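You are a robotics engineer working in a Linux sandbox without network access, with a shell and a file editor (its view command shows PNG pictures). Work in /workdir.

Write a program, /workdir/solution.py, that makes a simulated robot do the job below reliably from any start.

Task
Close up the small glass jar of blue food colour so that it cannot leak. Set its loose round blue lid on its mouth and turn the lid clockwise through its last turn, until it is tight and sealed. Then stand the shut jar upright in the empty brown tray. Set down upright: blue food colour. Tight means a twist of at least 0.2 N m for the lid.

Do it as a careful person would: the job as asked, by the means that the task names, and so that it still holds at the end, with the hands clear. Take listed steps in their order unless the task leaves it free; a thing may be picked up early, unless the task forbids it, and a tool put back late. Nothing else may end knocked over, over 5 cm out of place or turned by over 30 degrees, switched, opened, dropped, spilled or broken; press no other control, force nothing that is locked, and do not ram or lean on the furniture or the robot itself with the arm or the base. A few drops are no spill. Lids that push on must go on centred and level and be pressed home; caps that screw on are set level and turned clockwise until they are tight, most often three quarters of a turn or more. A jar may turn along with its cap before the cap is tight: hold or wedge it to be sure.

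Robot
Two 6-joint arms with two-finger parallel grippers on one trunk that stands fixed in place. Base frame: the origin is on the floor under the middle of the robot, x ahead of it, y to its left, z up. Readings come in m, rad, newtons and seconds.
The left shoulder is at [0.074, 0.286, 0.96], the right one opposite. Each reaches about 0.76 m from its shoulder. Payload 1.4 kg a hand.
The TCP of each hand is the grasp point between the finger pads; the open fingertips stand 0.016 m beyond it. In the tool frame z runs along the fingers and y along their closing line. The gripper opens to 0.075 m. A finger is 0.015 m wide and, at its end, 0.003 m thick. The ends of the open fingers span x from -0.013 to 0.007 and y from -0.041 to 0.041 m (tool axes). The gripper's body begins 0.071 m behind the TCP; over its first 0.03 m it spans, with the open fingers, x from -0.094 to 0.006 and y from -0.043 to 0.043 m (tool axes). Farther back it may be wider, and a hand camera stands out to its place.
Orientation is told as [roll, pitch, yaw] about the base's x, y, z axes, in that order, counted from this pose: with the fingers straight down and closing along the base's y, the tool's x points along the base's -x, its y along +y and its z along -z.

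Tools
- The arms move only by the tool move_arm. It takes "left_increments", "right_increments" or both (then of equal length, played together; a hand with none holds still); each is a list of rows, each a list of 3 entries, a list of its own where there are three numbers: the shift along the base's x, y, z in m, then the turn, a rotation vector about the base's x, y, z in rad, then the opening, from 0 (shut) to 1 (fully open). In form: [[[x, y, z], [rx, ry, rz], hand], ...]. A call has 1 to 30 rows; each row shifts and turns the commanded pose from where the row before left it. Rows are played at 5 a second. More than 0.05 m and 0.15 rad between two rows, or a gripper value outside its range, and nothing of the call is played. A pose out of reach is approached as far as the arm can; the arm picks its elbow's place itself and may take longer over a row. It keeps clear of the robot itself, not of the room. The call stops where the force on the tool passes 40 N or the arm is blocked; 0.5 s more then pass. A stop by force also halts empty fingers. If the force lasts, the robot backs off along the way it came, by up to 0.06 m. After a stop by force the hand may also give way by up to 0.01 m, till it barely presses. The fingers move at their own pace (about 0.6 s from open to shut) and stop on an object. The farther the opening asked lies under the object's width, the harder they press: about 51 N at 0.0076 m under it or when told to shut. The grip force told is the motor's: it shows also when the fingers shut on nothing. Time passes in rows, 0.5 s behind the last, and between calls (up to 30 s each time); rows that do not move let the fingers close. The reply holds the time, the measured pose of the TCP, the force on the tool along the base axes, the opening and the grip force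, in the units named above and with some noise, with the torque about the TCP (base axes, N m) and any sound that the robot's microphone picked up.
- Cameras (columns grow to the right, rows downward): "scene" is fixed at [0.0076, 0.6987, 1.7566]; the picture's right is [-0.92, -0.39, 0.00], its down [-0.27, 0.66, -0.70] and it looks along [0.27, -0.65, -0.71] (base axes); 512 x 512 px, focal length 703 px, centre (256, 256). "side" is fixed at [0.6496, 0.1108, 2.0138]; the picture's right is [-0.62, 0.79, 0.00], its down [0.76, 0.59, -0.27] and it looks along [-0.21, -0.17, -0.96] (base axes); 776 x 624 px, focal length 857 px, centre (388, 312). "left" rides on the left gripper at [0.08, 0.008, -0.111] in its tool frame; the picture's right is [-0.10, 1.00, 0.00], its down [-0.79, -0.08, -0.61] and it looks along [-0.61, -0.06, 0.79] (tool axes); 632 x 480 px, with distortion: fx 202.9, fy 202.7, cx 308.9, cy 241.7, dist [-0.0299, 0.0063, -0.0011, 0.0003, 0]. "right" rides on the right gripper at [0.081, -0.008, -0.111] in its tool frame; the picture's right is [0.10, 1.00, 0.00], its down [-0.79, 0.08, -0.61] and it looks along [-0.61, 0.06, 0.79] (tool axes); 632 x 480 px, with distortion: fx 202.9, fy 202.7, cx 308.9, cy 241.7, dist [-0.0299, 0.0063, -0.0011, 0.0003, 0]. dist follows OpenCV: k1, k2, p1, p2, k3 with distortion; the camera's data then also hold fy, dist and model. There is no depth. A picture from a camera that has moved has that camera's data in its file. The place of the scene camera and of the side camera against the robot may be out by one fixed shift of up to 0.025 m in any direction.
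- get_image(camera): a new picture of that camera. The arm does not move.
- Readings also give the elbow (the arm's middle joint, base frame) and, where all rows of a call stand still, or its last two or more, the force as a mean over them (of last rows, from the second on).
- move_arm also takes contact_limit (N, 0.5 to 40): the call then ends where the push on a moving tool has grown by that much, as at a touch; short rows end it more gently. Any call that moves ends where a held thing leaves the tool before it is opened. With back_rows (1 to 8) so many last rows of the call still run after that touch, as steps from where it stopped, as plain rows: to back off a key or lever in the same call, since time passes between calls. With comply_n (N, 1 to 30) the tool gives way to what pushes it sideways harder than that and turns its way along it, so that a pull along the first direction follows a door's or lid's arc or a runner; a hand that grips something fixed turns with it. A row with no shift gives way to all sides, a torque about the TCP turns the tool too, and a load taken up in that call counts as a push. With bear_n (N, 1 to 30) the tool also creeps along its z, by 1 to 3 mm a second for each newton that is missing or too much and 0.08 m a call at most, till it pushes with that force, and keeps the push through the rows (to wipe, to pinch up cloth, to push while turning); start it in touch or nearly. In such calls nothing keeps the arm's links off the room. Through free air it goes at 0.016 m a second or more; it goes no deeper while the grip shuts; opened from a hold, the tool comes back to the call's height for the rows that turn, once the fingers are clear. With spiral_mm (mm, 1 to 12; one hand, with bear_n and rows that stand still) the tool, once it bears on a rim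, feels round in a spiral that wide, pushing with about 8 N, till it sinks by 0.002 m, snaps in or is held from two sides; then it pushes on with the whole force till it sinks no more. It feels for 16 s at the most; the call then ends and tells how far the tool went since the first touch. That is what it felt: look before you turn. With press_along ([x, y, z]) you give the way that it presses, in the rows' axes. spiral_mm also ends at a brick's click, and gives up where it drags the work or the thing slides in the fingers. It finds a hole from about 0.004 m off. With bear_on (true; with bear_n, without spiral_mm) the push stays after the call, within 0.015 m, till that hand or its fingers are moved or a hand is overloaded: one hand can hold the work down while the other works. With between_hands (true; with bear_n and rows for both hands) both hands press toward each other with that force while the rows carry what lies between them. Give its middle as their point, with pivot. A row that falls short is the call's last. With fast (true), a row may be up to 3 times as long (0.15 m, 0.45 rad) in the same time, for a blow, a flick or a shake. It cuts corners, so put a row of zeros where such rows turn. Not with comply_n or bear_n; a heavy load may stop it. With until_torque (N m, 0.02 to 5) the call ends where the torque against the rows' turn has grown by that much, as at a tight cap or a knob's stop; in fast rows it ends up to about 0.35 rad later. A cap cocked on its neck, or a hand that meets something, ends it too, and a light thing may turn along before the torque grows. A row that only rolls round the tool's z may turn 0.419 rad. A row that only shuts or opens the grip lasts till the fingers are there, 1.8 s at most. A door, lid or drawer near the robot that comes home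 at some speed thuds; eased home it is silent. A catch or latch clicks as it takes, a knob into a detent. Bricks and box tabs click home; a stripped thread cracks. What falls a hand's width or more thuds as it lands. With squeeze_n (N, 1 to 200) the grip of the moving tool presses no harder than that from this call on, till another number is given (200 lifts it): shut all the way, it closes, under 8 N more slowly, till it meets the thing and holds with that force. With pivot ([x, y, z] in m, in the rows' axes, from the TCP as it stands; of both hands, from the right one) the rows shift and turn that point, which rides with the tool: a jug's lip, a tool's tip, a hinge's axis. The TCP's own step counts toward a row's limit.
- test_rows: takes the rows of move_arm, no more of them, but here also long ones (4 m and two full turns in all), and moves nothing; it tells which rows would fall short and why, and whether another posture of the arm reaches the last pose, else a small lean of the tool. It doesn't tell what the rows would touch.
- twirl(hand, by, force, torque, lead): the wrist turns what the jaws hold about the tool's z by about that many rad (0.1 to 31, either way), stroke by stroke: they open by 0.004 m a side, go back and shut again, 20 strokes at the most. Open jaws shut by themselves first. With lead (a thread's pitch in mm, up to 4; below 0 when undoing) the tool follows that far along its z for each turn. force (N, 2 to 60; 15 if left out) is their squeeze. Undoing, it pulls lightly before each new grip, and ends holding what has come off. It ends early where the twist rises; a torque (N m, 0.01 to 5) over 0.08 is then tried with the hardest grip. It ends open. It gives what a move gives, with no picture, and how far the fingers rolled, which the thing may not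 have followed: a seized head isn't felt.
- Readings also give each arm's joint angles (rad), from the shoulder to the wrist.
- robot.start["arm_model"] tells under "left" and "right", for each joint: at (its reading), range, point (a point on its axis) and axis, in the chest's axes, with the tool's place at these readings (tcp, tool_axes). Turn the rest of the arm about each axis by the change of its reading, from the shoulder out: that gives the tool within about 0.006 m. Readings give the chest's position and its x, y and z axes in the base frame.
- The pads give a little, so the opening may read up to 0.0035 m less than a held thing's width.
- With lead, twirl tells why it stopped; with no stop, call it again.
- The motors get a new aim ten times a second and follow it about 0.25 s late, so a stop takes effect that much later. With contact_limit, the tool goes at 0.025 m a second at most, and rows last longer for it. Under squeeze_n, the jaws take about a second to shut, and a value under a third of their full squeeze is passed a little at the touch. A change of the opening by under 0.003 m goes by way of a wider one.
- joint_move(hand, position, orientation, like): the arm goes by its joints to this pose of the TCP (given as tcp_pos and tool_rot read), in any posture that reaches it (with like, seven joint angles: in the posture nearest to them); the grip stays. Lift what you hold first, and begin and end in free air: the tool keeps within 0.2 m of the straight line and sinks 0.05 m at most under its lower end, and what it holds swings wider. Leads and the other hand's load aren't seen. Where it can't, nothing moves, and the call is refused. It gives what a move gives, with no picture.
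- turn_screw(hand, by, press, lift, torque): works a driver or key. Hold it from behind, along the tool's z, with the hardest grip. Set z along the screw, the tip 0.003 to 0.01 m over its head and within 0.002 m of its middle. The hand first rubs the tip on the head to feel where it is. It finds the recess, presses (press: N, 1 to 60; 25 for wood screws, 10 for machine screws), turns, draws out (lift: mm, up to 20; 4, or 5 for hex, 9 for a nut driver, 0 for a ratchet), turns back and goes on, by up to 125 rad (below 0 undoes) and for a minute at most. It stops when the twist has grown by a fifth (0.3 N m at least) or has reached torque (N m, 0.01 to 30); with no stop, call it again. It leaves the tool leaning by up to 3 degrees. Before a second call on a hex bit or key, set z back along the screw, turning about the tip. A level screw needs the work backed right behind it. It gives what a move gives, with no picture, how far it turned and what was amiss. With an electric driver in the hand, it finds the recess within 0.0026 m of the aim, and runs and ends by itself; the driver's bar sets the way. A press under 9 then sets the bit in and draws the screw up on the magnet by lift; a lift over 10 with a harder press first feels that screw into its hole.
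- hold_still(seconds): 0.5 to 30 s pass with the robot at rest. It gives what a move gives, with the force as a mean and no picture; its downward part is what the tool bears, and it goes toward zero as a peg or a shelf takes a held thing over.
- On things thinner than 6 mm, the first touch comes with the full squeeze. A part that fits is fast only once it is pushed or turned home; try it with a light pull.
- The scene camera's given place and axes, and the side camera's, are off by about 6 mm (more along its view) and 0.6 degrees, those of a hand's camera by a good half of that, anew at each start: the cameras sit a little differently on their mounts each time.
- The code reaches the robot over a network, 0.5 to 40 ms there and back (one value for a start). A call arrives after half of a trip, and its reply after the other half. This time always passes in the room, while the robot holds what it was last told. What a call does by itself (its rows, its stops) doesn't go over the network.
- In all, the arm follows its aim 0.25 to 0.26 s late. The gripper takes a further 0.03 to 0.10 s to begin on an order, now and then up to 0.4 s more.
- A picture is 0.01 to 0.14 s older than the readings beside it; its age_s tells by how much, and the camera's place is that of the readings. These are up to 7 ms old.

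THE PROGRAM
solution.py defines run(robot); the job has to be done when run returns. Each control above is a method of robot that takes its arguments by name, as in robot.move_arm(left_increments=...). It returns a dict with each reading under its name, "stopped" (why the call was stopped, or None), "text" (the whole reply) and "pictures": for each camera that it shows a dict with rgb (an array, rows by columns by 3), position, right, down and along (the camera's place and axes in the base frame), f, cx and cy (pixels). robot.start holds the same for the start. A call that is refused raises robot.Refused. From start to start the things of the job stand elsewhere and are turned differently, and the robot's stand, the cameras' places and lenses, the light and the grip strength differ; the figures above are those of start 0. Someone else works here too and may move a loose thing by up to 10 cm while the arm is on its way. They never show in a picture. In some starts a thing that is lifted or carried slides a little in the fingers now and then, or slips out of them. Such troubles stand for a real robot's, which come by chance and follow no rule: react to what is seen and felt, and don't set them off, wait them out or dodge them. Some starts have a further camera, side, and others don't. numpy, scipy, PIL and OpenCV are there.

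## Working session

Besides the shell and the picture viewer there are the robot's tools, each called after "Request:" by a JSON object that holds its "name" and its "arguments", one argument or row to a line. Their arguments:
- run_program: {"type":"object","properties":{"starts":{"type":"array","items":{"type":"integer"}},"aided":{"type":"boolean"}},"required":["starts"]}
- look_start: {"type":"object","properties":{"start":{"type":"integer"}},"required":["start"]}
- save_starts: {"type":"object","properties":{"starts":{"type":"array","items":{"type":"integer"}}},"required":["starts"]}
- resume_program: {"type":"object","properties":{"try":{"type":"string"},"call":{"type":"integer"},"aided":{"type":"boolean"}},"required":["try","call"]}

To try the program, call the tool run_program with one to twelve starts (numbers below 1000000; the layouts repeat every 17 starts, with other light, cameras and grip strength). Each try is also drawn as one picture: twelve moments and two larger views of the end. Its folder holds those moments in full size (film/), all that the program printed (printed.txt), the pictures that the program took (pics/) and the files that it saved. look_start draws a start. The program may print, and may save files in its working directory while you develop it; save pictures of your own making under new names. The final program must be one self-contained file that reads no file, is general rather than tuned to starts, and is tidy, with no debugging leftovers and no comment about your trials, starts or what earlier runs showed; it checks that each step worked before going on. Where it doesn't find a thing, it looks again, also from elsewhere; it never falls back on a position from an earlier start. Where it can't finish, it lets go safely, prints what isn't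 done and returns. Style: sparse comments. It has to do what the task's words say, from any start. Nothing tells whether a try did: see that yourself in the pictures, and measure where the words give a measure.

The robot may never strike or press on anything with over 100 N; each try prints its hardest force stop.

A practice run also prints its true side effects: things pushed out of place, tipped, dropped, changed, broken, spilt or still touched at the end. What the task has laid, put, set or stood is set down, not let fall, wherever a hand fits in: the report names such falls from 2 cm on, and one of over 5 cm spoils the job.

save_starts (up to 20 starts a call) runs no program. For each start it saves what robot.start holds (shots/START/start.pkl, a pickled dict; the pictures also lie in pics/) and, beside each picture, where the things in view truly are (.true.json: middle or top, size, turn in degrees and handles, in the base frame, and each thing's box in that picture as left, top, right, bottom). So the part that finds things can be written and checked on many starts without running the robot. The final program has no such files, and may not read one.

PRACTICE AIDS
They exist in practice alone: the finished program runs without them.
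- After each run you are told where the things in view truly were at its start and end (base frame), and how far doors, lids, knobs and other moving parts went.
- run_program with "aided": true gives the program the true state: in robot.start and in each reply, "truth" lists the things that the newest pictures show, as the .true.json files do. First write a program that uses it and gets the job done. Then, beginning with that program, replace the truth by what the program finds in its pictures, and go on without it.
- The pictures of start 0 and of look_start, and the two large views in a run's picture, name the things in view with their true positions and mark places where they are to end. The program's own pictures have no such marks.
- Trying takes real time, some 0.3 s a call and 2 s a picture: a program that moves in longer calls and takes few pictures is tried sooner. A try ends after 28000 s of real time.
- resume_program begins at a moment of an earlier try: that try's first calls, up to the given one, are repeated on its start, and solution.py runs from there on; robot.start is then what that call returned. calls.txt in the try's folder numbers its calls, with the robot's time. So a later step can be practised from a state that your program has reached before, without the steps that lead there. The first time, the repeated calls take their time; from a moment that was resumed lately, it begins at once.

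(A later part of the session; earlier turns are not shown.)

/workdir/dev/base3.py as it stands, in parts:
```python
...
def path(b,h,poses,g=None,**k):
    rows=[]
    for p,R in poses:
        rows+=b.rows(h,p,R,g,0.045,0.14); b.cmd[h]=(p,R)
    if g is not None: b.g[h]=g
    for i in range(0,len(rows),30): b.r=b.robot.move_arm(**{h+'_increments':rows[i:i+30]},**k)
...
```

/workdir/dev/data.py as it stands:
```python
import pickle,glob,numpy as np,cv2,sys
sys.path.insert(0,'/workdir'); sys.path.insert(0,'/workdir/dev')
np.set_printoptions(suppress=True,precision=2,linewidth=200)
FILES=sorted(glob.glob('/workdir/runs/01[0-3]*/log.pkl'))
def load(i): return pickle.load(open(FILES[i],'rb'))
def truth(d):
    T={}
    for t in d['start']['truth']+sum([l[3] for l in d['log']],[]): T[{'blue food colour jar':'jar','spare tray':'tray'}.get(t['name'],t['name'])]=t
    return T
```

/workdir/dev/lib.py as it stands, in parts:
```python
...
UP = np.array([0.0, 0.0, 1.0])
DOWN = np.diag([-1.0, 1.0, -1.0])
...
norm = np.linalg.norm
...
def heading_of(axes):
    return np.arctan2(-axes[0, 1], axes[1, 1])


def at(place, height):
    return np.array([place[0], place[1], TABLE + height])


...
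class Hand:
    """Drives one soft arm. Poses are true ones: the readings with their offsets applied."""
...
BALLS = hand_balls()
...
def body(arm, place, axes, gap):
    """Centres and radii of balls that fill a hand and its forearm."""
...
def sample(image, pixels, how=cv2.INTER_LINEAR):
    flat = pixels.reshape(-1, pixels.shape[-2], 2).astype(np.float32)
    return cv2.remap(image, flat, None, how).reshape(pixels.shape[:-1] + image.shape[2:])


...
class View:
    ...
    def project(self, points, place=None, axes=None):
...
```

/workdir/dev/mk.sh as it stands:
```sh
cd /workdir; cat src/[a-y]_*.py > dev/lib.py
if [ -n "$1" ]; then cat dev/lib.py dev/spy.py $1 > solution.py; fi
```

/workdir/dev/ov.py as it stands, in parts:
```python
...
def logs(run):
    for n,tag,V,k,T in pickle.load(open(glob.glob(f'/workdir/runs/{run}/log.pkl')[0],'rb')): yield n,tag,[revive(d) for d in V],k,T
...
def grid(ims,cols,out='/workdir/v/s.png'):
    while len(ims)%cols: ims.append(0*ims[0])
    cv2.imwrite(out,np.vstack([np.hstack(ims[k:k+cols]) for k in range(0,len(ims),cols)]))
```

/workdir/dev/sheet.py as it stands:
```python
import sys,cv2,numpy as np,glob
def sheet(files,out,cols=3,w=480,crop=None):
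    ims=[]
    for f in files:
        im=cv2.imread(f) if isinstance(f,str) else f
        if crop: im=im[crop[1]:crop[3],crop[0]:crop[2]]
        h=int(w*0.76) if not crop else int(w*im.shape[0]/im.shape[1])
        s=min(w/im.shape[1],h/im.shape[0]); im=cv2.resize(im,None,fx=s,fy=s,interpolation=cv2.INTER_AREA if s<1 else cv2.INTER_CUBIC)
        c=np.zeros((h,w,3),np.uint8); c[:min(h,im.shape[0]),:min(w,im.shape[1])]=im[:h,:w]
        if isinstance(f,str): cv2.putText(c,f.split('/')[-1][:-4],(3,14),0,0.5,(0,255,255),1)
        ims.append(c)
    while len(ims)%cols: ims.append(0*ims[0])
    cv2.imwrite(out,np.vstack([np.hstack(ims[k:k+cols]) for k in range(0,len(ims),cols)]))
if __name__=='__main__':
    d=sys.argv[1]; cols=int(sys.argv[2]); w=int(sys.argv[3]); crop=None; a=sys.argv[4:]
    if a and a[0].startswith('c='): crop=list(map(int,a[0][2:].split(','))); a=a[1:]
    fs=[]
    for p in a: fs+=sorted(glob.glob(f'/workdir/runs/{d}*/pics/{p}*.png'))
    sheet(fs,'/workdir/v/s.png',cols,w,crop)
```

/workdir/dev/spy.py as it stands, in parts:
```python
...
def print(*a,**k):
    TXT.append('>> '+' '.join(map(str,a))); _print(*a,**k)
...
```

```bash
cd /workdir; for s in 0 6; do echo "== $s"; grep -v 'probe\|confirm\|find\|tray' runs/017_start$s/notes.txt | cut -c1-150 | head -60; done
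```

```text
== 0
28 #22 lid_on t=[ 510.4 -165.2  839.8] ax[5.  5.7] f0.63 blue=0.01 | J [ 510 -165  810] y-102 t0 L [ 587 -177  769] y-45 t0
28 #22 seating m=(0.76 r-35/16 r+16/16 [ 511. -166.  860.] 0.12) | J [ 510 -165  810] y-102 t0 L [ 587 -177  769] y-45 t0
56 #39 took lid gap=38.00 foot=[ 589. -177.  760.] | J [ 510 -165  810] y-102 t0 L [ 588 -176  772] y-45 t0
74 #56 sight t=[ 511.2 -166.5  865.5] ax[ 3.5 -4.6] f0.86 was=[ 511. -167.  864.] | J [ 510 -165  810] y-102 t0 L [ 510 -165  877] y10 t0
84 #68 lid_on t=[ 511.3 -166.5  847.9] ax[ 0.8 -1.3] f0.88 blue=0.97 | J [ 510 -165  810] y-102 t0 L [ 510 -165  857] y11 t0
90 #70 capping c=(0.53 l+2/84 r+16/28) | J [ 510 -165  810] y-102 t0 L [ 510 -165  857] y11 t0
108 #84 took jar gap=41.50 foot=[ 511. -167.  760.] | J [ 510 -167  810] y-102 t0 L [ 510 -167  858] y10 t0
112 #87 lid_on t=[ 512.6 -167.7  844.7] ax[0.7 1.8] f0.98 blue=0.47 | J [ 510 -167  810] y-102 t0 L [ 510 -168  858] y10 t0
117 #92 took lid gap=38.00 foot=[ 513. -168.  847.] | J [ 510 -167  810] y-102 t0 L [ 510 -167  858] y10 t0
125 #101 turn turned=26.70 twist=0.07 T=0.06 | J [ 509 -167  810] y-103 t1 L [ 509 -167  857] y-17 t1
>> Looking again, as the right hand missed the lid.
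152 #128 lid_on t=[ 509.6 -168.3  848.3] ax[-0.6  0.6] f0.82 blue=0.82 | J [ 510 -168  810] y-103 t0 L [ 510 -168  858] y20 t0
162 #130 capping c=(0.58 l+2/84 r-4/28) | J [ 510 -168  810] y-103 t0 L [ 510 -168  858] y20 t0
180 #144 took jar gap=41.30 foot=[ 511. -171.  760.] | J [ 510 -172  810] y-103 t0 L [ 510 -172  858] y20 t0
184 #147 lid_on t=[ 514.8 -174.   846.7] ax[3.  1.1] f1.00 blue=0.97 | J [ 510 -172  810] y-103 t0 L [ 510 -172  858] y20 t0
194 #157 took lid gap=38.00 foot=[ 515. -175.  848.] | J [ 510 -171  810] y-103 t0 L [ 510 -171  858] y21 t0
201 #166 turn turned=32.38 twist=0.08 T=0.08 | J [ 510 -171  810] y-103 t0 L [ 510 -171  857] y15 t0
213 #178 took lid gap=37.70 foot=[ 509. -178.  847.] | J [ 506 -174  810] y-102 t1 L [ 507 -174  858] y24 t1
222 #187 turn turned=39.93 twist=0.01 T=0.08 | J [ 504 -173  811] y-102 t2 L [ 502 -172  857] y-79 t3
235 #199 took lid gap=38.00 foot=[ 507. -180.  847.] | J [ 506 -175  811] y-104 t2 L [ 504 -175  858] y-20 t2
244 #208 turn turned=44.11 twist=0.06 T=0.09 | J [ 505 -173  811] y-103 t5 L [ 501 -172  857] y-125 t5
257 #220 took lid gap=38.70 foot=[ 506. -181.  847.] | J [ 505 -175  811] y-104 t5 L [ 501 -175  858] y-66 t5
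266 #229 turn turned=47.66 twist=0.04 T=0.11 | J [ 505 -173  812] y-103 t8 L [ 499 -170  856] y-172 t8
279 #241 took lid gap=39.50 foot=[ 504. -182.  847.] | J [ 505 -175  812] y-104 t8 L [ 498 -174  857] y-114 t8
288 #250 turn turned=51.39 twist=0.07 T=0.14 | J [ 506 -173  812] y-103 t9 L [ 499 -171  856] y137 t9
300 #262 took lid gap=39.80 foot=[ 503. -183.  847.] | J [ 504 -175  812] y-104 t9 L [ 497 -175  857] y-164 t9
305 #264 turn turned=52.42 twist=1.21 T=1.29 | J [ 505 -176  812] y-105 t10 L [ 498 -175  856] y107 t10
>> Looking again, as the lid did not come tight in its last turn.
323 #285 lid_on t=[ 514.3 -175.4  846.1] ax[ 4.8 -1.3] f0.76 blue=0.78 | J [ 514 -175  810] y-104 t0 L [ 514 -175  854] y109 t0
330 #286 capping c=(0.58 l+2/84 r-5/28) | J [ 514 -175  810] y-104 t0 L [ 514 -175  854] y109 t0
348 #300 took jar gap=41.50 foot=[ 515. -176.  760.] | J [ 514 -177  810] y-104 t1 L [ 514 -177  855] y109 t1
351 #303 lid_on t=[ 517.9 -177.9  843.4] ax[2.3 1.1] f0.95 blue=0.96 | J [ 514 -177  810] y-104 t1 L [ 514 -177  855] y109 t1
361 #313 took lid gap=38.00 foot=[ 517. -177.  847.] | J [ 514 -175  810] y-103 t1 L [ 514 -176  855] y110 t1
363 #315 turn turned=54.75 twist=0.87 T=0.95 | J [ 512 -177  810] y-104 t2 L [ 511 -178  855] y108 t2
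>> Looking again, as the lid did not come tight in its last turn.
381 #336 lid_on t=[ 513.6 -177.3  846. ] ax[4.2 0.1] f0.79 blue=0.78 | J [ 513 -177  810] y-104 t0 L [ 513 -177  854] y108 t0
388 #337 capping c=(0.58 l+2/84 r-5/28) | J [ 513 -177  810] y-104 t0 L [ 513 -177  854] y108 t0
406 #351 took jar gap=41.30 foot=[ 515. -180.  760.] | J [ 514 -180  810] y-104 t0 L [ 514 -180  855] y108 t0
410 #354 lid_on t=[ 516.7 -180.7  843. ] ax[1.9 0.6] f0.90 blue=0.90 | J [ 514 -180  810] y-104 t0 L [ 514 -180  855] y108 t0
419 #364 took lid gap=37.50 foot=[ 516. -179.  847.] | J [ 513 -178  810] y-104 t0 L [ 513 -178  855] y109 t0
422 #366 turn turned=57.19 twist=1.02 T=1.08 | J [ 513 -181  810] y-105 t1 L [ 512 -181  855] y107 t1
>> Looking again, as the lid did not come tight in its last turn.
440 #387 lid_on t=[ 513.2 -181.1  846. ] ax[ 6.7 -0.7] f0.80 blue=0.80 | J [ 514 -181  810] y-105 t0 L [ 514 -181  854] y107 t0
447 #388 capping c=(0.59 l+1/84 r-6/28) | J [ 514 -181  810] y-105 t0 L [ 514 -181  854] y107 t0
470 #408 took jar gap=41.30 foot=[ 515. -184.  760.] | J [ 514 -184  810] y-105 t0 L [ 514 -184  855] y108 t0
474 #411 lid_on t=[ 516.5 -185.   843.2] ax[2.5 1.3] f0.98 blue=0.96 | J [ 514 -184  810] y-105 t0 L [ 514 -184  855] y108 t0
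483 #421 took lid gap=37.50 foot=[ 516. -183.  847.] | J [ 514 -182  810] y-104 t0 L [ 513 -182  855] y108 t0
485 #423 turn turned=58.40 twist=1.15 T=1.21 | J [ 513 -183  810] y-105 t1 L [ 513 -183  855] y107 t1
>> Looking again, as the lid did not come tight in its last turn.
>> FAILED Trouble('the lid did not come tight in its last turn') 
== 6
28 #22 lid_on t=[533.  -80.  840.1] ax[9.8 4. ] f0.55 blue=0.03 | J [532 -77 810] y-25 t0 L [ 658 -177  769] y-45 t0
28 #22 seating m=(0.94 r+11/36 r+25/36 [532. -80. 860.] 0.12) | J [532 -77 810] y-25 t0 L [ 658 -177  769] y-45 t0
55 #38 took lid gap=37.80 foot=[ 657. -182.  760.] | J [532 -77 810] y-25 t0 L [ 658 -178  769] y-45 t0
71 #53 sight t=[532.2 -78.6 868.4] ax[2.1 1.8] f0.84 was=[533. -78. 867.] | J [532 -77 810] y-25 t0 L [533 -75 877] y-31 t0
84 #68 lid_on t=[531.6 -79.9 847.7] ax[ 2.4 -0.8] f0.94 blue=0.97 | J [532 -77 810] y-24 t0 L [532 -77 857] y-32 t0
90 #70 capping c=(0.19 r+49/79 l-49/36) | J [532 -77 810] y-24 t0 L [532 -77 857] y-32 t0
90 #70 shift jar m=(0.56 r+25/48 r+24/48 [ 502. -101.  760.] 0.01) | J [532 -77 810] y-24 t0 L [532 -77 857] y-32 t0
108 #84 took jar gap=42.00 foot=[535. -78. 760.] | J [532 -77 810] y-24 t0 L [532 -77 858] y-32 t0
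112 #89 sight t=[530.2 -80.1 769.8] ax[2.1 1.1] f0.61 was=[532. -79. 768.] | J [530 -78 819] y-24 t1 L [531 -77 866] y-32 t1
114 #94 sight t=[500.5 -98.5 785.8] ax[ 4.1 -0.1] f0.54 was=[505. -97. 784.] | J [501 -96 810] y-21 t1 L [501 -96 858] y-28 t1
121 #102 down foot=[519. -91. 784.] goal=[ 502. -101.  760.] ok=True | J [515 -91 810] y-21 t1 L [516 -90 858] y-29 t1
131 #111 capping c=(0.54 l+7/84 r+24/28) | J [515 -91 810] y-21 t0 L [515 -91 857] y-29 t0
150 #125 took jar gap=42.40 foot=[515. -93. 760.] | J [516 -96 810] y-20 t2 L [517 -98 858] y-27 t2
154 #128 lid_on t=[518.3 -96.3 843.7] ax[3.  1.1] f0.88 blue=0.52 | J [516 -96 810] y-20 t2 L [517 -98 858] y-27 t2
160 #133 took lid gap=38.00 foot=[520. -97. 848.] | J [516 -96 810] y-20 t2 L [517 -98 858] y-27 t2
168 #142 turn turned=34.05 twist=0.07 T=0.07 | J [515 -97 810] y-19 t2 L [516 -98 857] y-62 t2
>> Looking again, as the right hand missed the lid.
216 #180 lid_on t=[ 513.  -100.1  846.9] ax[ 0.3 -0.2] f0.71 blue=0.80 | J [514 -97 810] y-19 t0 L [514 -97 857] y-32 t0
216 #180 capping c=(0.59 l+7/84 r+14/28) | J [514 -97 810] y-19 t0 L [514 -97 857] y-32 t0
235 #194 took jar gap=42.20 foot=[514. -99. 760.] | J [ 515 -103  810] y-18 t2 L [ 515 -105  858] y-31 t2
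239 #197 lid_on t=[ 516.9 -104.6  844.8] ax[ 2.3 -0.5] f0.98 blue=0.63 | J [ 515 -103  810] y-18 t2 L [ 515 -105  858] y-31 t2
247 #204 took lid gap=37.80 foot=[ 517. -105.  848.] | J [ 515 -103  810] y-18 t2 L [ 515 -105  858] y-31 t2
254 #213 turn turned=58.86 twist=0.09 T=0.12 | J [ 514 -103  810] y-18 t2 L [ 514 -105  858] y-56 t2
269 #225 took lid gap=37.80 foot=[ 511. -108.  847.] | J [ 513 -105  811] y-18 t2 L [ 513 -106  858] y-17 t2
278 #234 turn turned=114.09 twist=0.04 T=0.12 | J [ 512 -103  811] y-16 t3 L [ 509 -104  857] y-112 t4
291 #246 took lid gap=38.60 foot=[ 508. -110.  847.] | J [ 512 -105  811] y-17 t4 L [ 509 -107  858] y-73 t4
299 #254 turn turned=169.70 twist=0.17 T=0.19 | J [ 512 -102  811] y-15 t4 L [ 509 -102  857] y-168 t4
301 #256 turn turned=172.73 twist=0.10 T=0.28 | J [ 513 -102  811] y-14 t4 L [ 509 -101  857] y-171 t4
315 #268 took lid gap=38.20 foot=[ 509. -110.  847.] | J [ 513 -105  811] y-15 t5 L [ 509 -106  857] y-134 t5
324 #277 turn turned=233.73 twist=0.17 T=0.39 | J [ 515 -101  811] y-14 t5 L [ 511 -100  856] y125 t5
339 #289 took lid gap=37.60 foot=[ 510. -109.  847.] | J [ 514 -103  811] y-15 t5 L [ 510 -105  856] y161 t5
345 #294 turn turned=261.20 twist=0.30 T=0.30 | J [ 515 -102  811] y-14 t5 L [ 511 -102  856] y95 t5
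346 #295 turn turned=264.33 twist=0.29 T=0.29 | J [ 515 -102  811] y-14 t5 L [ 511 -102  856] y91 t5
346 #296 turn turned=268.28 twist=0.38 T=0.37 | J [ 515 -102  811] y-14 t5 L [ 511 -102  856] y88 t5
347 #297 turn turned=271.60 twist=0.40 T=0.46 | J [ 515 -101  811] y-14 t5 L [ 511 -101  855] y84 t5
348 #298 turn turned=275.16 twist=0.42 T=0.44 | J [ 515 -101  811] y-13 t5 L [ 512 -101  855] y81 t5
349 #299 turn turned=277.04 twist=0.40 T=0.45 | J [ 515 -101  811] y-13 t5 L [ 512 -101  855] y79 t5
350 #300 turn turned=278.33 twist=0.42 T=0.49 | J [ 515 -101  811] y-13 t5 L [ 512 -100  855] y78 t5
351 #301 turn turned=279.36 twist=0.53 T=0.56 | J [ 516 -101  811] y-13 t5 L [ 512 -100  855] y77 t5
352 #302 turn turned=280.03 twist=0.61 T=0.63 | J [ 516 -101  811] y-13 t5 L [ 512 -100  855] y77 t5
>> Looking again, as the left arm has no clear way.
>> Looking again, as the left arm has no clear way.
>> Looking again, as the left arm has no clear way.
>> Looking again, as the left arm has no clear way.
>> FAILED Trouble('the left arm has no clear way') 
```

```bash
cd /workdir; cat > dev/cl.py <<'E'
import sys,pickle,glob; sys.path.insert(0,'/workdir/dev')
from lib import *
np.set_printoptions(suppress=True,precision=1,linewidth=220)
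C=pickle.load(open(glob.glob(f'/workdir/runs/{sys.argv[1]}/calls.pkl')[0],'rb')); h=sys.argv[2]
for n,name,r,T in C[int(sys.argv[3])-1:int(sys.argv[4])]:
    if h+'_tcp_pos' in r:
        R=Rotation.from_euler('xyz',r[h+'_tool_rot']).as_matrix()@DOWN
        print(n,name[:4],'%.0f'%r['time_s'],(np.array(r[h+'_tcp_pos'])*1e3).round(),'hd %.1f tl %.1f'%(np.degrees(heading_of(R)),np.degrees(np.arccos(-R[2,2]))),'q',np.degrees(r[h+'_joint angles'])[[0,1,3,4,5,6]].round(),'gap %.1f'%(r[h+'_finger_gap']*1e3),'F',np.round(r[h+'_ft_force']),*[k[0]+str((np.array(T[k]['centre'])*1e3).round().astype(int))+'y%d t%d'%(T[k]['yaw'],T[k]['tilt']) for k in sys.argv[5:] if T[k]])
E
python3 dev/cl.py 017_start0 right 90 112 lid; sed -n 94,104p runs/017_start0/calls.txt | cut -c1-400
```

```text
90 move 116 [ 509. -168.  867.] hd 49.4 tl 29.7 q [ 13.  33.  89.  34.  72. -32.] gap 75.0 F [-2.  0. -0.] l[ 510 -168  858]y10 t0
91 move 117 [ 509. -168.  867.] hd 49.5 tl 29.8 q [ 13.  33.  89.  34.  72. -32.] gap 38.0 F [-3. -0. -0.] l[ 510 -167  858]y10 t0
92 move 117 [ 509. -168.  867.] hd 49.5 tl 29.8 q [ 13.  33.  89.  34.  72. -32.] gap 38.0 F [-4. -1. -0.] l[ 510 -167  858]y10 t0
93 move 118 [ 508. -168.  866.] hd 49.3 tl 29.4 q [ 13.  33.  89.  34.  72. -32.] gap 38.0 F [ 1. -1.  6.] l[ 510 -167  858]y10 t0
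94 move 119 [ 507. -168.  866.] hd 41.1 tl 29.5 q [ 14.  32.  92.  30.  76. -24.] gap 38.0 F [6. 0. 8.] l[ 509 -167  857]y2 t1
95 move 120 [ 507. -168.  866.] hd 33.1 tl 29.4 q [ 14.  31.  94.  28.  80. -16.] gap 38.0 F [ 4. -1.  7.] l[ 509 -167  857]y-6 t1
96 move 121 [ 506. -167.  865.] hd 25.0 tl 29.1 q [15. 30. 94. 27. 84. -8.] gap 38.0 F [ 4. -1.  7.] l[ 509 -167  857]y-14 t1
97 move 122 [ 506. -167.  865.] hd 23.0 tl 29.3 q [15. 30. 95. 26. 85. -6.] gap 38.0 F [ 4. -1.  6.] l[ 509 -167  857]y-16 t1
98 move 123 [ 506. -167.  865.] hd 22.6 tl 29.3 q [15. 30. 95. 26. 85. -6.] gap 38.0 F [-1. -2.  6.] l[ 509 -167  857]y-17 t1
99 move 124 [ 506. -167.  865.] hd 22.6 tl 29.3 q [15. 30. 95. 26. 85. -6.] gap 38.0 F [ 1. -2.  6.] l[ 509 -167  857]y-17 t1
100 move 124 [ 506. -167.  865.] hd 22.6 tl 29.3 q [15. 30. 95. 26. 85. -6.] gap 38.0 F [ 1. -1.  4.] l[ 509 -167  857]y-17 t1
101 move 125 [ 506. -167.  865.] hd 22.6 tl 29.3 q [15. 30. 95. 26. 85. -6.] gap 38.0 F [ 1. -1.  6.] l[ 509 -167  857]y-17 t1
102 move 126 [ 506. -170.  875.] hd 59.2 tl 30.6 q [ 12.  33.  88.  38.  68. -43.] gap 38.0 F [-6. -1. -0.] l[ 506 -168  865]y20 t1
103 move 128 [ 506. -170.  875.] hd 59.5 tl 30.7 q [ 12.  33.  88.  38.  68. -43.] gap 56.0 F [-4.  0. -1.] l[ 507 -168  858]y21 t1
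104 move 131 [ 509. -168.  872.] hd 86.6 tl 30.9 q [ 11.  42.  72.  58.  60. -74.] gap 56.0 F [6. 1. 0.] l[ 507 -168  858]y20 t1
105 move 132 [ 511. -168.  873.] hd 85.7 tl 30.8 q [ 11.  42.  72.  57.  60. -73.] gap 56.0 F [8. 1. 0.] l[ 507 -168  858]y20 t1
106 move 132 [ 510. -168.  873.] hd 85.7 tl 30.8 q [ 11.  42.  72.  57.  60. -73.] gap 56.0 F [ 4.  1. -0.] l[ 507 -168  858]y20 t1
107 move 133 [ 512. -167.  874.] hd 85.7 tl 30.8 q [ 11.  42.  72.  57.  60. -73.] gap 56.0 F [ 5.  2. -1.] l[ 507 -168  858]y20 t1
108 move 134 [ 511. -167.  874.] hd 85.7 tl 30.8 q [ 11.  42.  72.  57.  60. -72.] gap 56.0 F [ 5.  0. -1.] l[ 507 -168  858]y20 t1
109 move 134 [ 512. -167.  877.] hd 85.5 tl 31.0 q [ 11.  41.  72.  57.  60. -72.] gap 56.0 F [ 3. -0. -1.] l[ 507 -168  858]y20 t1
110 move 135 [ 512. -166.  877.] hd 85.4 tl 31.1 q [ 11.  41.  73.  56.  60. -72.] gap 56.0 F [9. 1. 0.] l[ 507 -168  858]y20 t1
111 move 137 [ 513. -169.  887.] hd 119.6 tl 30.0 q [  11.   54.   47.   87.   61. -112.] gap 56.0 F [-8. -0. -1.] l[ 507 -168  858]y20 t1
112 move 138 [ 514. -169.  887.] hd 120.0 tl 30.1 q [  11.   55.   46.   87.   61. -112.] gap 0.0 F [6. 2. 2.] l[ 507 -168  858]y20 t1
94 119.2 s move_arm
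95 120.1 s move_arm
96 121.1 s move_arm
97 122.0 s move_arm
98 122.8 s move_arm
99 123.5 s move_arm
100 124.2 s move_arm
101 125.0 s move_arm
102 126.5 s move_arm
103 127.5 s move_arm
104 130.8 s move_arm
```

View /workdir/runs/017_start6/film.png

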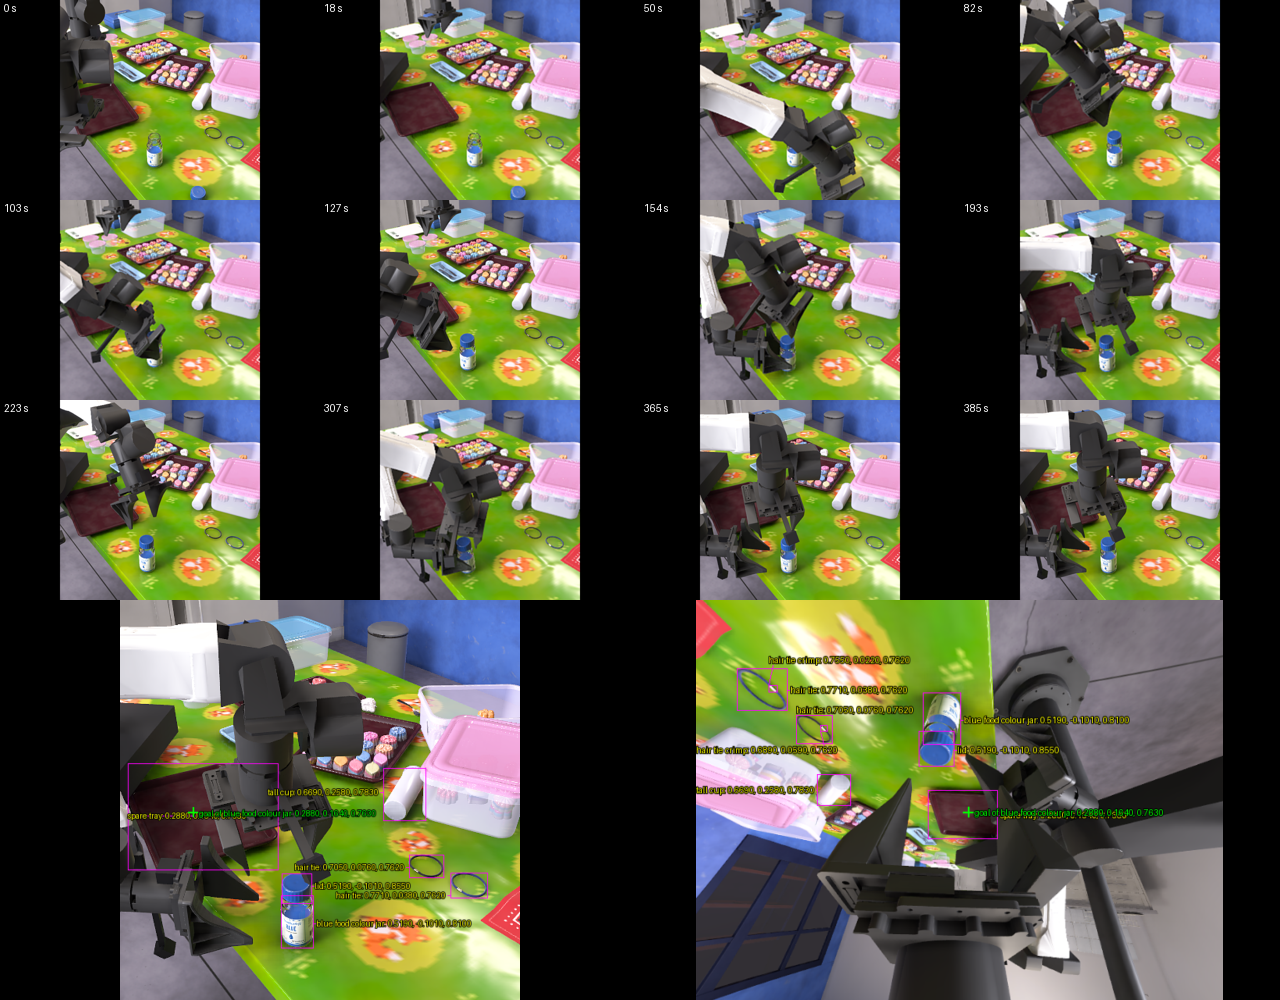

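```bash
cd /workdir; cat > dev/r4.py <<'E'
def run(robot):
    print(robot.start['text'][:900]); print([k for k in robot.start])
    row=[[0,0,0],[0,0,-0.07],0]
    r=robot.test_rows(right_increments=[row]*10); print(r['text']); print({k:v for k,v in r.items() if k!='text'})
    r=robot.move_arm(right_increments=[row]*2); print(r['text'][:700]); print(r['stopped'])
E
sh dev/mk.sh dev/r4.py
```

```text
(no output)
```

Request:
{"name": "resume_program", "arguments": {
  "try": "017_start0",
  "call": 96
}}

```text
start 0: the program ran to its end; ended at 122 s after 2 calls; force stops 0; side effects: colour blue is still touched; colour blue/cap is still touched; picture: runs/018_start0/film.png
truly, at the start (base frame, m): blue food colour jar middle [0.51, -0.165, 0.81], turned -102.0 degrees; rack tray top [0.273, 0.127, 0.763], turned -153.0 degrees; spare tray middle [0.273, 0.127, 0.768], turned -153.0 degrees; lid middle [0.587, -0.177, 0.769], turned -45.0 degrees; leaf jelly middle [0.429, 0.379, 0.773]; hair tie middle [0.634, 0.076, 0.762]; leaf jelly middle [0.394, 0.395, 0.773]; leaf jelly middle [0.465, 0.373, 0.773]; tall cup middle [0.598, 0.258, 0.783], turned 156.0 degrees; leaf jelly middle [0.498, 0.357, 0.773]; dessert fork middle [0.263, 0.43, 0.767], turned -43.0 degrees; leaf jelly middle [0.532, 0.349, 0.773]
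truly, at the end (base frame, m): blue food colour jar middle [0.509, -0.167, 0.81], turned -103.0 degrees; rack tray top [0.273, 0.127, 0.763], turned -153.0 degrees; lid middle [0.509, -0.167, 0.857], turned -17.0 degrees; hair tie middle [0.634, 0.076, 0.762]; hair tie middle [0.7, 0.038, 0.762]; spare tray middle [0.273, 0.127, 0.768], turned -153.0 degrees; tall cup middle [0.598, 0.258, 0.783], turned 156.0 degrees
time_s: 121.1
left_tcp_pos: [0.5038, -0.1702, 0.7918]
left_tool_rot: [0.477, -1.47, -0.451]
left_ft_force: [-0.7, 1.6, 0.9]
left_ft_torque: [-0.07, 0.07, -0.08]
left_finger_gap: 0.0415
left_grasp_force: 50.8
left_joint angles: [1.037, 1.367, 0.0, 1.08, -0.691, 2.63, 0.115]
left_elbow: [0.2019, 0.0601, 1.0141]
right_tcp_pos: [0.5065, -0.1673, 0.8654]
right_tool_rot: [0.028, -0.508, 0.422]
right_ft_force: [3.5, -0.7, 7.5]
right_ft_torque: [0.14, 0.15, 0.09]
right_finger_gap: 0.038
right_grasp_force: 51.2
right_joint angles: [0.265, 0.531, 0.0, 1.648, 0.463, 1.466, -0.14]
right_elbow: [0.2081, -0.26, 1.1879]
right joints allow a turn about the tool's z of: [0.0, -1.745]
chest position: [-0.0001, -0.0, 0.96]
chest axes: [[1.0, 0.0, 0.0001], [0.0, 1.0, 0.0], [-0.0001, 0.0, 1.0]]
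['stopped', 'text', 'time_s', 'left_tcp_pos', 'left_tool_rot', 'left_ft_force', 'left_ft_torque', 'left_finger_gap', 'left_grasp_force', 'left_joint angles', 'left_elbow', 'right_tcp_pos', 'right_tool_rot', 'right_ft_force', 'right_ft_torque', 'right_finger_gap', 'right_grasp_force', 'right_joint angles', 'right_elbow', "right joints allow a turn about the tool's z of", 'chest position', 'chest axes', 'pictures', 'arm_model']
right hand would fall short: row 2, 3, 4, 5, 6, 7, 8, 9, 10 (row 2: the arm would meet the other arm; short by 0.0 m and 0.07 rad; no clear posture reaches the last pose from here; it does with the tool turned by [-0.227, 0.07, -0.105] rad about the base axes)
{'stopped': None, 'right hand would fall short': 'row 2, 3, 4, 5, 6, 7, 8, 9, 10 (row 2: the arm would meet the other arm; short by 0.0 m and 0.07 rad; no clear posture reaches the last pose from here; it does with the tool turned by [-0.227, 0.07, -0.105] rad about the base axes)', 'pictures': {}}
time_s: 122.0
left_tcp_pos: [0.5038, -0.1702, 0.7918]
left_tool_rot: [0.478, -1.47, -0.451]
left_ft_force: [-0.8, 0.5, 1.1]
left_ft_torque: [0.0, -0.15, -0.08]
left_finger_gap: 0.0415
left_grasp_force: 50.7
left_joint angles: [1.037, 1.367, 0.0, 1.08, -0.691, 2.63, 0.115]
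left_elbow: [0.2019, 0.0601, 1.0141]
right_tcp_pos: [0.5063, -0.1672, 0.8654]
right_tool_rot: [0.031, -0.511, 0.38]
right_ft_force: [5.2, 0.0, 7.7]
right_ft_torque: [-0.04, 0.25, 0.12]
right_finger_gap: 0.038
right_grasp_force: 50.9
right_joint angles: [0.267, 0.527, 0.0, 1.655, 0.454, 1.485, -0.098]
right_elbow: [0.207, -0.2599, 1.188]
right hand out of reach, approached as far as the arm can: row 2 (row 2: the arm would m
None
```

```bash
cd /workdir; cat > dev/a.py <<'E'
from data import *
from lib import *
d=load(0); 
class R: start=d['start']
def poses(run,n):
    r=[c for c in pickle.load(open(f'/workdir/runs/{run}/calls.pkl','rb')) if c[0]==n][0][2]
    return [Hand(R,k,r) for k in('right','left')]
for run,ns in(('017_start0',(98,166,187)),('017_start6',(142,213,234)),('016_start9',(147,155))):
  for n in ns:
    H=poses(run,n); A,B=[body(h.arm,*h.pose,h.gap) for h in H]
    D=cdist(A[0],B[0])-A[1][:,None]-B[1]; N=len(BALLS)
    nm=lambda i:str((BALLS[i,:4]*1e3).round()) if i<N else 'arm%d'%(i-N)
    i,j=np.unravel_index(D.argmin(),D.shape); print(run,n,'%.1f'%(D.min()*1e3),nm(i),nm(j),end=' | ')
    big=np.r_[BALLS[:,4]==0,np.ones(11,bool)]; E=np.where(big[:,None]&big,D,9); i,j=np.unravel_index(E.argmin(),E.shape); print('%.1f'%(E.min()*1e3),nm(i),nm(j))
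E
python3 dev/a.py; grep -n 'sight\|shift\|took\|down\|>>' runs/017_start5/notes.txt | cut -c1-170 | head; python3 dev/cl.py 017_start5 right 35 48 lid;  python3 dev/cl.py 017_start6 right 84 104 jar
```

```text
017_start0 98 16.8 [  1.   9. -40.   9.] [-76.  14. -62.  14.] | 24.8 [  85.    0. -117.   20.] [ -82.    0. -110.   17.]
017_start0 166 17.4 [  1.   9. -40.   9.] [-76.  14. -62.  14.] | 19.9 [  85.    0. -117.   20.] [ -82.    0. -110.   17.]
017_start0 187 15.2 [  2.   7. -32.   7.] [-76.  14. -62.  14.] | 26.8 [  85.    0. -117.   20.] [ -82.    0. -110.   17.]
017_start6 142 17.9 [  85.    0. -117.   20.] [ -82.    0. -110.   17.] | 17.9 [  85.    0. -117.   20.] [ -82.    0. -110.   17.]
017_start6 213 16.4 [  85.    0. -117.   20.] [ -82.    0. -110.   17.] | 16.4 [  85.    0. -117.   20.] [ -82.    0. -110.   17.]
017_start6 234 20.6 [  1.   9. -40.   9.] [-76.  14. -62.  14.] | 25.1 [  85.    0. -117.   20.] [ -82.    0. -110.   17.]
016_start9 147 22.0 [-53.  11. -47.  11.] [ 5. -3. -2.  3.] | 64.6 [-82.  37. -84.  12.] [ -4. -37. -84.  12.]
016_start9 155 28.2 [-53.  11. -47.  11.] [-7. -2. 13.  2.] | 116.9 [-82.  37. -84.  12.] [-66. -37. -84.  12.]
10:54 #36 took lid gap=38.10 foot=[ 662. -108.  760.] | J [562 106 810] y147 t0 L [ 658 -107  769] y-45 t0
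11:>> Looking again, as a pose is out of the right arm's reach.
16:81 #58 sight t=[ 597.7 -106.2  784.9] ax[ 1.2 -1.1] f0.97 was=[ 598. -107.  785.] | J [562 106 810] y147 t0 L [ 594 -105  794] y-42 t0
17:87 #66 down foot=[ 604. -104.  760.] goal=[ 598. -107.  760.] ok=True | J [562 106 810] y147 t0 L [ 600 -102  769] y-43 t1
19:94 #71 shift jar m=(0.58 l-10/56 l-83/56 [534. -29. 760.] 0.01) | J [562 106 810] y147 t0 L [ 599 -102  769] y-43 t0
21:>> Looking again, as the jar is not where it was.
32:>> Looking again, as the jar is not where it was.
43:>> Looking again, as the jar is not where it was.
54:>> Looking again, as the jar is not where it was.
55:>> FAILED Trouble('the jar is not where it was') 
35 move 53 [ 657. -105.  786.] hd 20.1 tl 43.9 q [19. 64. 60. 12. 91. -3.] gap 38.1 F [ 0.  1. -0.] l[ 658 -107  769]y-45 t0
36 move 54 [ 657. -105.  786.] hd 20.1 tl 43.9 q [19. 64. 60. 12. 91. -3.] gap 38.1 F [1. 1. 0.] l[ 658 -107  769]y-45 t0
37 move 55 [ 631. -114.  818.] hd 20.3 tl 43.2 q [19. 54. 71. 12. 91. -3.] gap 38.1 F [-4. -0. -1.] l[ 631 -116  801]y-45 t1
38 hold 56 [ 631. -114.  818.] hd 20.3 tl 43.2 q [19. 54. 71. 12. 91. -3.] gap 38.1 F [ 3.  1. -2.] l[ 631 -116  801]y-45 t1
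39 hold 57 [ 631. -114.  819.] hd 20.3 tl 43.2 q [19. 54. 71. 12. 91. -3.] gap 38.1 F [ 2.  1. -2.] l[ 631 -116  801]y-45 t1
40 hold 58 [ 631. -114.  819.] hd 20.3 tl 43.2 q [19. 54. 71. 12. 91. -3.] gap 38.1 F [ 3.  1. -2.] l[ 631 -116  801]y-45 t1
42 hold 59 [ 631. -114.  819.] hd 20.3 tl 43.2 q [19. 54. 71. 12. 91. -3.] gap 38.1 F [ 3.  1. -2.] l[ 631 -116  801]y-45 t1
46 move 65 [ 329. -327. 1009.] hd 39.2 tl 10.3 q [ -3.  -1.  98.  75.  84. -42.] gap 38.1 F [-0.  2. -1.] l[ 323 -327  998]y-31 t32
47 move 67 [ 430. -144. 1005.] hd 32.2 tl 20.0 q [23. 20. 75. 65. 89. -9.] gap 38.1 F [-6. -3. -4.] l[ 426 -147  992]y-36 t23
48 hold 68 [ 430. -144. 1005.] hd 32.2 tl 20.1 q [23. 20. 75. 65. 89. -9.] gap 38.1 F [-3. -3. -3.] l[ 426 -147  992]y-36 t23
84 move 108 [533. -78. 813.] hd 25.7 tl 48.1 q [ 25.  37. 107. -12.  89.  -0.] gap 42.0 F [1. 0. 0.] j[532 -77 810]y-24 t0
85 move 109 [529. -79. 818.] hd 25.7 tl 46.9 q [ 25.  36. 106. -10.  89.  -0.] gap 42.0 F [ 0.  0. -5.] j[529 -79 814]y-24 t1
86 move 110 [531. -81. 820.] hd 25.6 tl 47.2 q [ 25.  36. 106. -10.  89.  -0.] gap 42.0 F [-2. -0. -2.] j[529 -78 816]y-24 t1
87 move 111 [531. -78. 823.] hd 25.6 tl 47.5 q [ 25.  36. 106. -10.  89.  -0.] gap 42.0 F [-0.  0. -5.] j[530 -78 819]y-24 t1
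88 hold 112 [531. -78. 823.] hd 25.7 tl 47.6 q [ 25.  36. 106. -10.  89.  -0.] gap 42.0 F [ 0.  1. -6.] j[530 -78 819]y-24 t1
90 move 114 [504. -97. 836.] hd 25.3 tl 49.7 q [ 24.  28. 117. -15.  89.  -0.] gap 41.4 F [ 3.  3. -0.] j[501 -96 810]y-21 t1
91 hold 114 [504. -98. 836.] hd 25.2 tl 49.7 q [ 24.  28. 117. -15.  89.  -0.] gap 41.4 F [ 4.  2. -0.] j[501 -96 810]y-21 t1
95 move 116 [511. -94. 834.] hd 25.2 tl 54.4 q [ 25.  29. 120. -23.  90.  -1.] gap 41.4 F [0. 0. 5.] j[510 -93 810]y-21 t0
96 move 117 [512. -94. 834.] hd 25.0 tl 54.3 q [ 24.  30. 120. -24.  90.  -1.] gap 41.4 F [-3. -1.  7.] j[510 -93 810]y-21 t0
97 move 117 [511. -94. 834.] hd 25.0 tl 54.4 q [ 25.  30. 120. -24.  90.  -1.] gap 41.4 F [-0. -1.  6.] j[510 -93 810]y-21 t0
98 move 118 [511. -94. 834.] hd 25.0 tl 54.6 q [ 25.  30. 120. -24.  90.  -1.] gap 41.4 F [-0.  0.  7.] j[510 -93 810]y-21 t0
99 move 119 [511. -93. 835.] hd 24.9 tl 55.4 q [ 25.  29. 121. -25.  90.  -0.] gap 41.4 F [ 2. -0.  3.] j[510 -93 810]y-21 t0
100 move 120 [514. -93. 835.] hd 24.8 tl 55.7 q [ 25.  30. 120. -26.  90.  -0.] gap 41.4 F [-4. -3.  5.] j[512 -92 810]y-21 t1
101 move 120 [516. -90. 834.] hd 25.0 tl 56.6 q [ 25.  30. 120. -27.  90.  -0.] gap 41.4 F [-2. -1.  6.] j[515 -91 810]y-21 t1
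102 move 121 [517. -92. 834.] hd 24.8 tl 56.9 q [ 25.  30. 121. -28.  90.  -0.] gap 41.4 F [-1. -0.  6.] j[515 -91 810]y-21 t1
103 move 122 [517. -91. 835.] hd 24.8 tl 57.1 q [ 25.  30. 121. -28.  90.  -0.] gap 41.4 F [-1. -1.  2.] j[515 -91 810]y-21 t1
104 move 123 [517. -91. 835.] hd 24.9 tl 57.0 q [ 25.  30. 121. -28.  90.  -0.] gap 49.3 F [-1.  0.  1.] j[515 -91 810]y-21 t0
```

```bash
cd /workdir; cat >> dev/ov.py <<'E'
def rect(v,foot,S=4,w=32,z0=-8,z1=122):
    t=(v.place-foot)*[1,1,0]; t/=norm(t); s=np.cross(UP,t)
    a,z=np.meshgrid(np.arange(-w,w,1/S)/1e3,np.arange(z1,z0,-1/S)/1e3)
    P=foot+a[...,None]*s+z[...,None]*UP
    im=sample(v.rgb[...,::-1].copy(),v.project(P),cv2.INTER_CUBIC)
    for r,zz in((21.5,20),(21.5,60),(16.2,85),(16.2,95)):
        for sg in(1,-1): cv2.circle(im,(int((w+sg*r)*S),int((z1-zz)*S)),1,(0,0,255),-1)
    return im
E
cat > dev/a.py <<'E'
from ov import *
ims=[]
for run in('016_start0','016_start9','017_start0','017_start1','017_start6','017_start2','017_start7','017_start4'):
  c=0
  for n,tag,V,k,T in logs(run):
    if (tag=='sight' and len(V)==2 and run[-1] in '0916') or (tag=='confirm jar' and run[-1] in '274'):
        for v in V: ims.append(rect(v,at(T['jar']['centre'],0)))
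        break
grid(ims,7)
E
python3 dev/a.py; grep -n 'find\|tray' runs/017_start5/notes.txt | cut -c1-120 | head -12
```

```text
1:28 #22 tray middle=[346. 192. 760.] score=1.30 | J [562 106 810] y147 t0 L [ 658 -106  769] y-45 t0
2:28 #22 find t=[566.  106.5 760. ] ax[0. 0.] f0.78 score=0.69 | J [562 106 810] y147 t0 L [ 658 -106  769] y-45 t0
4:28 #22 find t=[ 662.1 -107.2  760. ] ax[ 0. -0.] f0.91 score=0.78 | J [562 106 810] y147 t0 L [ 658 -106  769] y-45 t0
12:59 #45 tray middle=[346. 192. 760.] score=1.34 | J [562 106 810] y147 t0 L [ 631 -116  801] y-45 t1
13:59 #45 find t=[479.5 454.5 760. ] ax[ 0. -0.] f0.42 score=0.52 | J [562 106 810] y147 t0 L [ 631 -116  801] y-45 t1
14:75 #55 tray middle=[346. 192. 760.] score=1.32 | J [562 106 810] y147 t0 L [ 324 -324  991] y-31 t33
15:75 #55 find t=[736.  182.5 760. ] ax[ 0. -0.] f0.56 score=0.62 | J [562 106 810] y147 t0 L [ 324 -324  991] y-31 t33
22:109 #86 tray middle=[346. 192. 760.] score=1.28 | J [562 106 810] y147 t0 L [ 599 -102  769] y-43 t0
23:109 #86 find t=[568.2 106.8 760. ] ax[0. 0.] f0.51 score=0.45 | J [562 106 810] y147 t0 L [ 599 -102  769] y-43 t0
24:123 #96 tray middle=[346. 190. 760.] score=1.31 | J [562 106 810] y147 t0 L [ 599 -102  769] y-43 t0
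25:123 #96 find t=[565.5 106.7 760. ] ax[-0.  0.] f0.73 score=0.62 | J [562 106 810] y147 t0 L [ 599 -102  769] y-43 t0
27:123 #96 find t=[ 602.9 -103.8  760. ] ax[0. 0.] f0.87 score=0.79 | J [562 106 810] y147 t0 L [ 599 -102  769] y-43 t0
```

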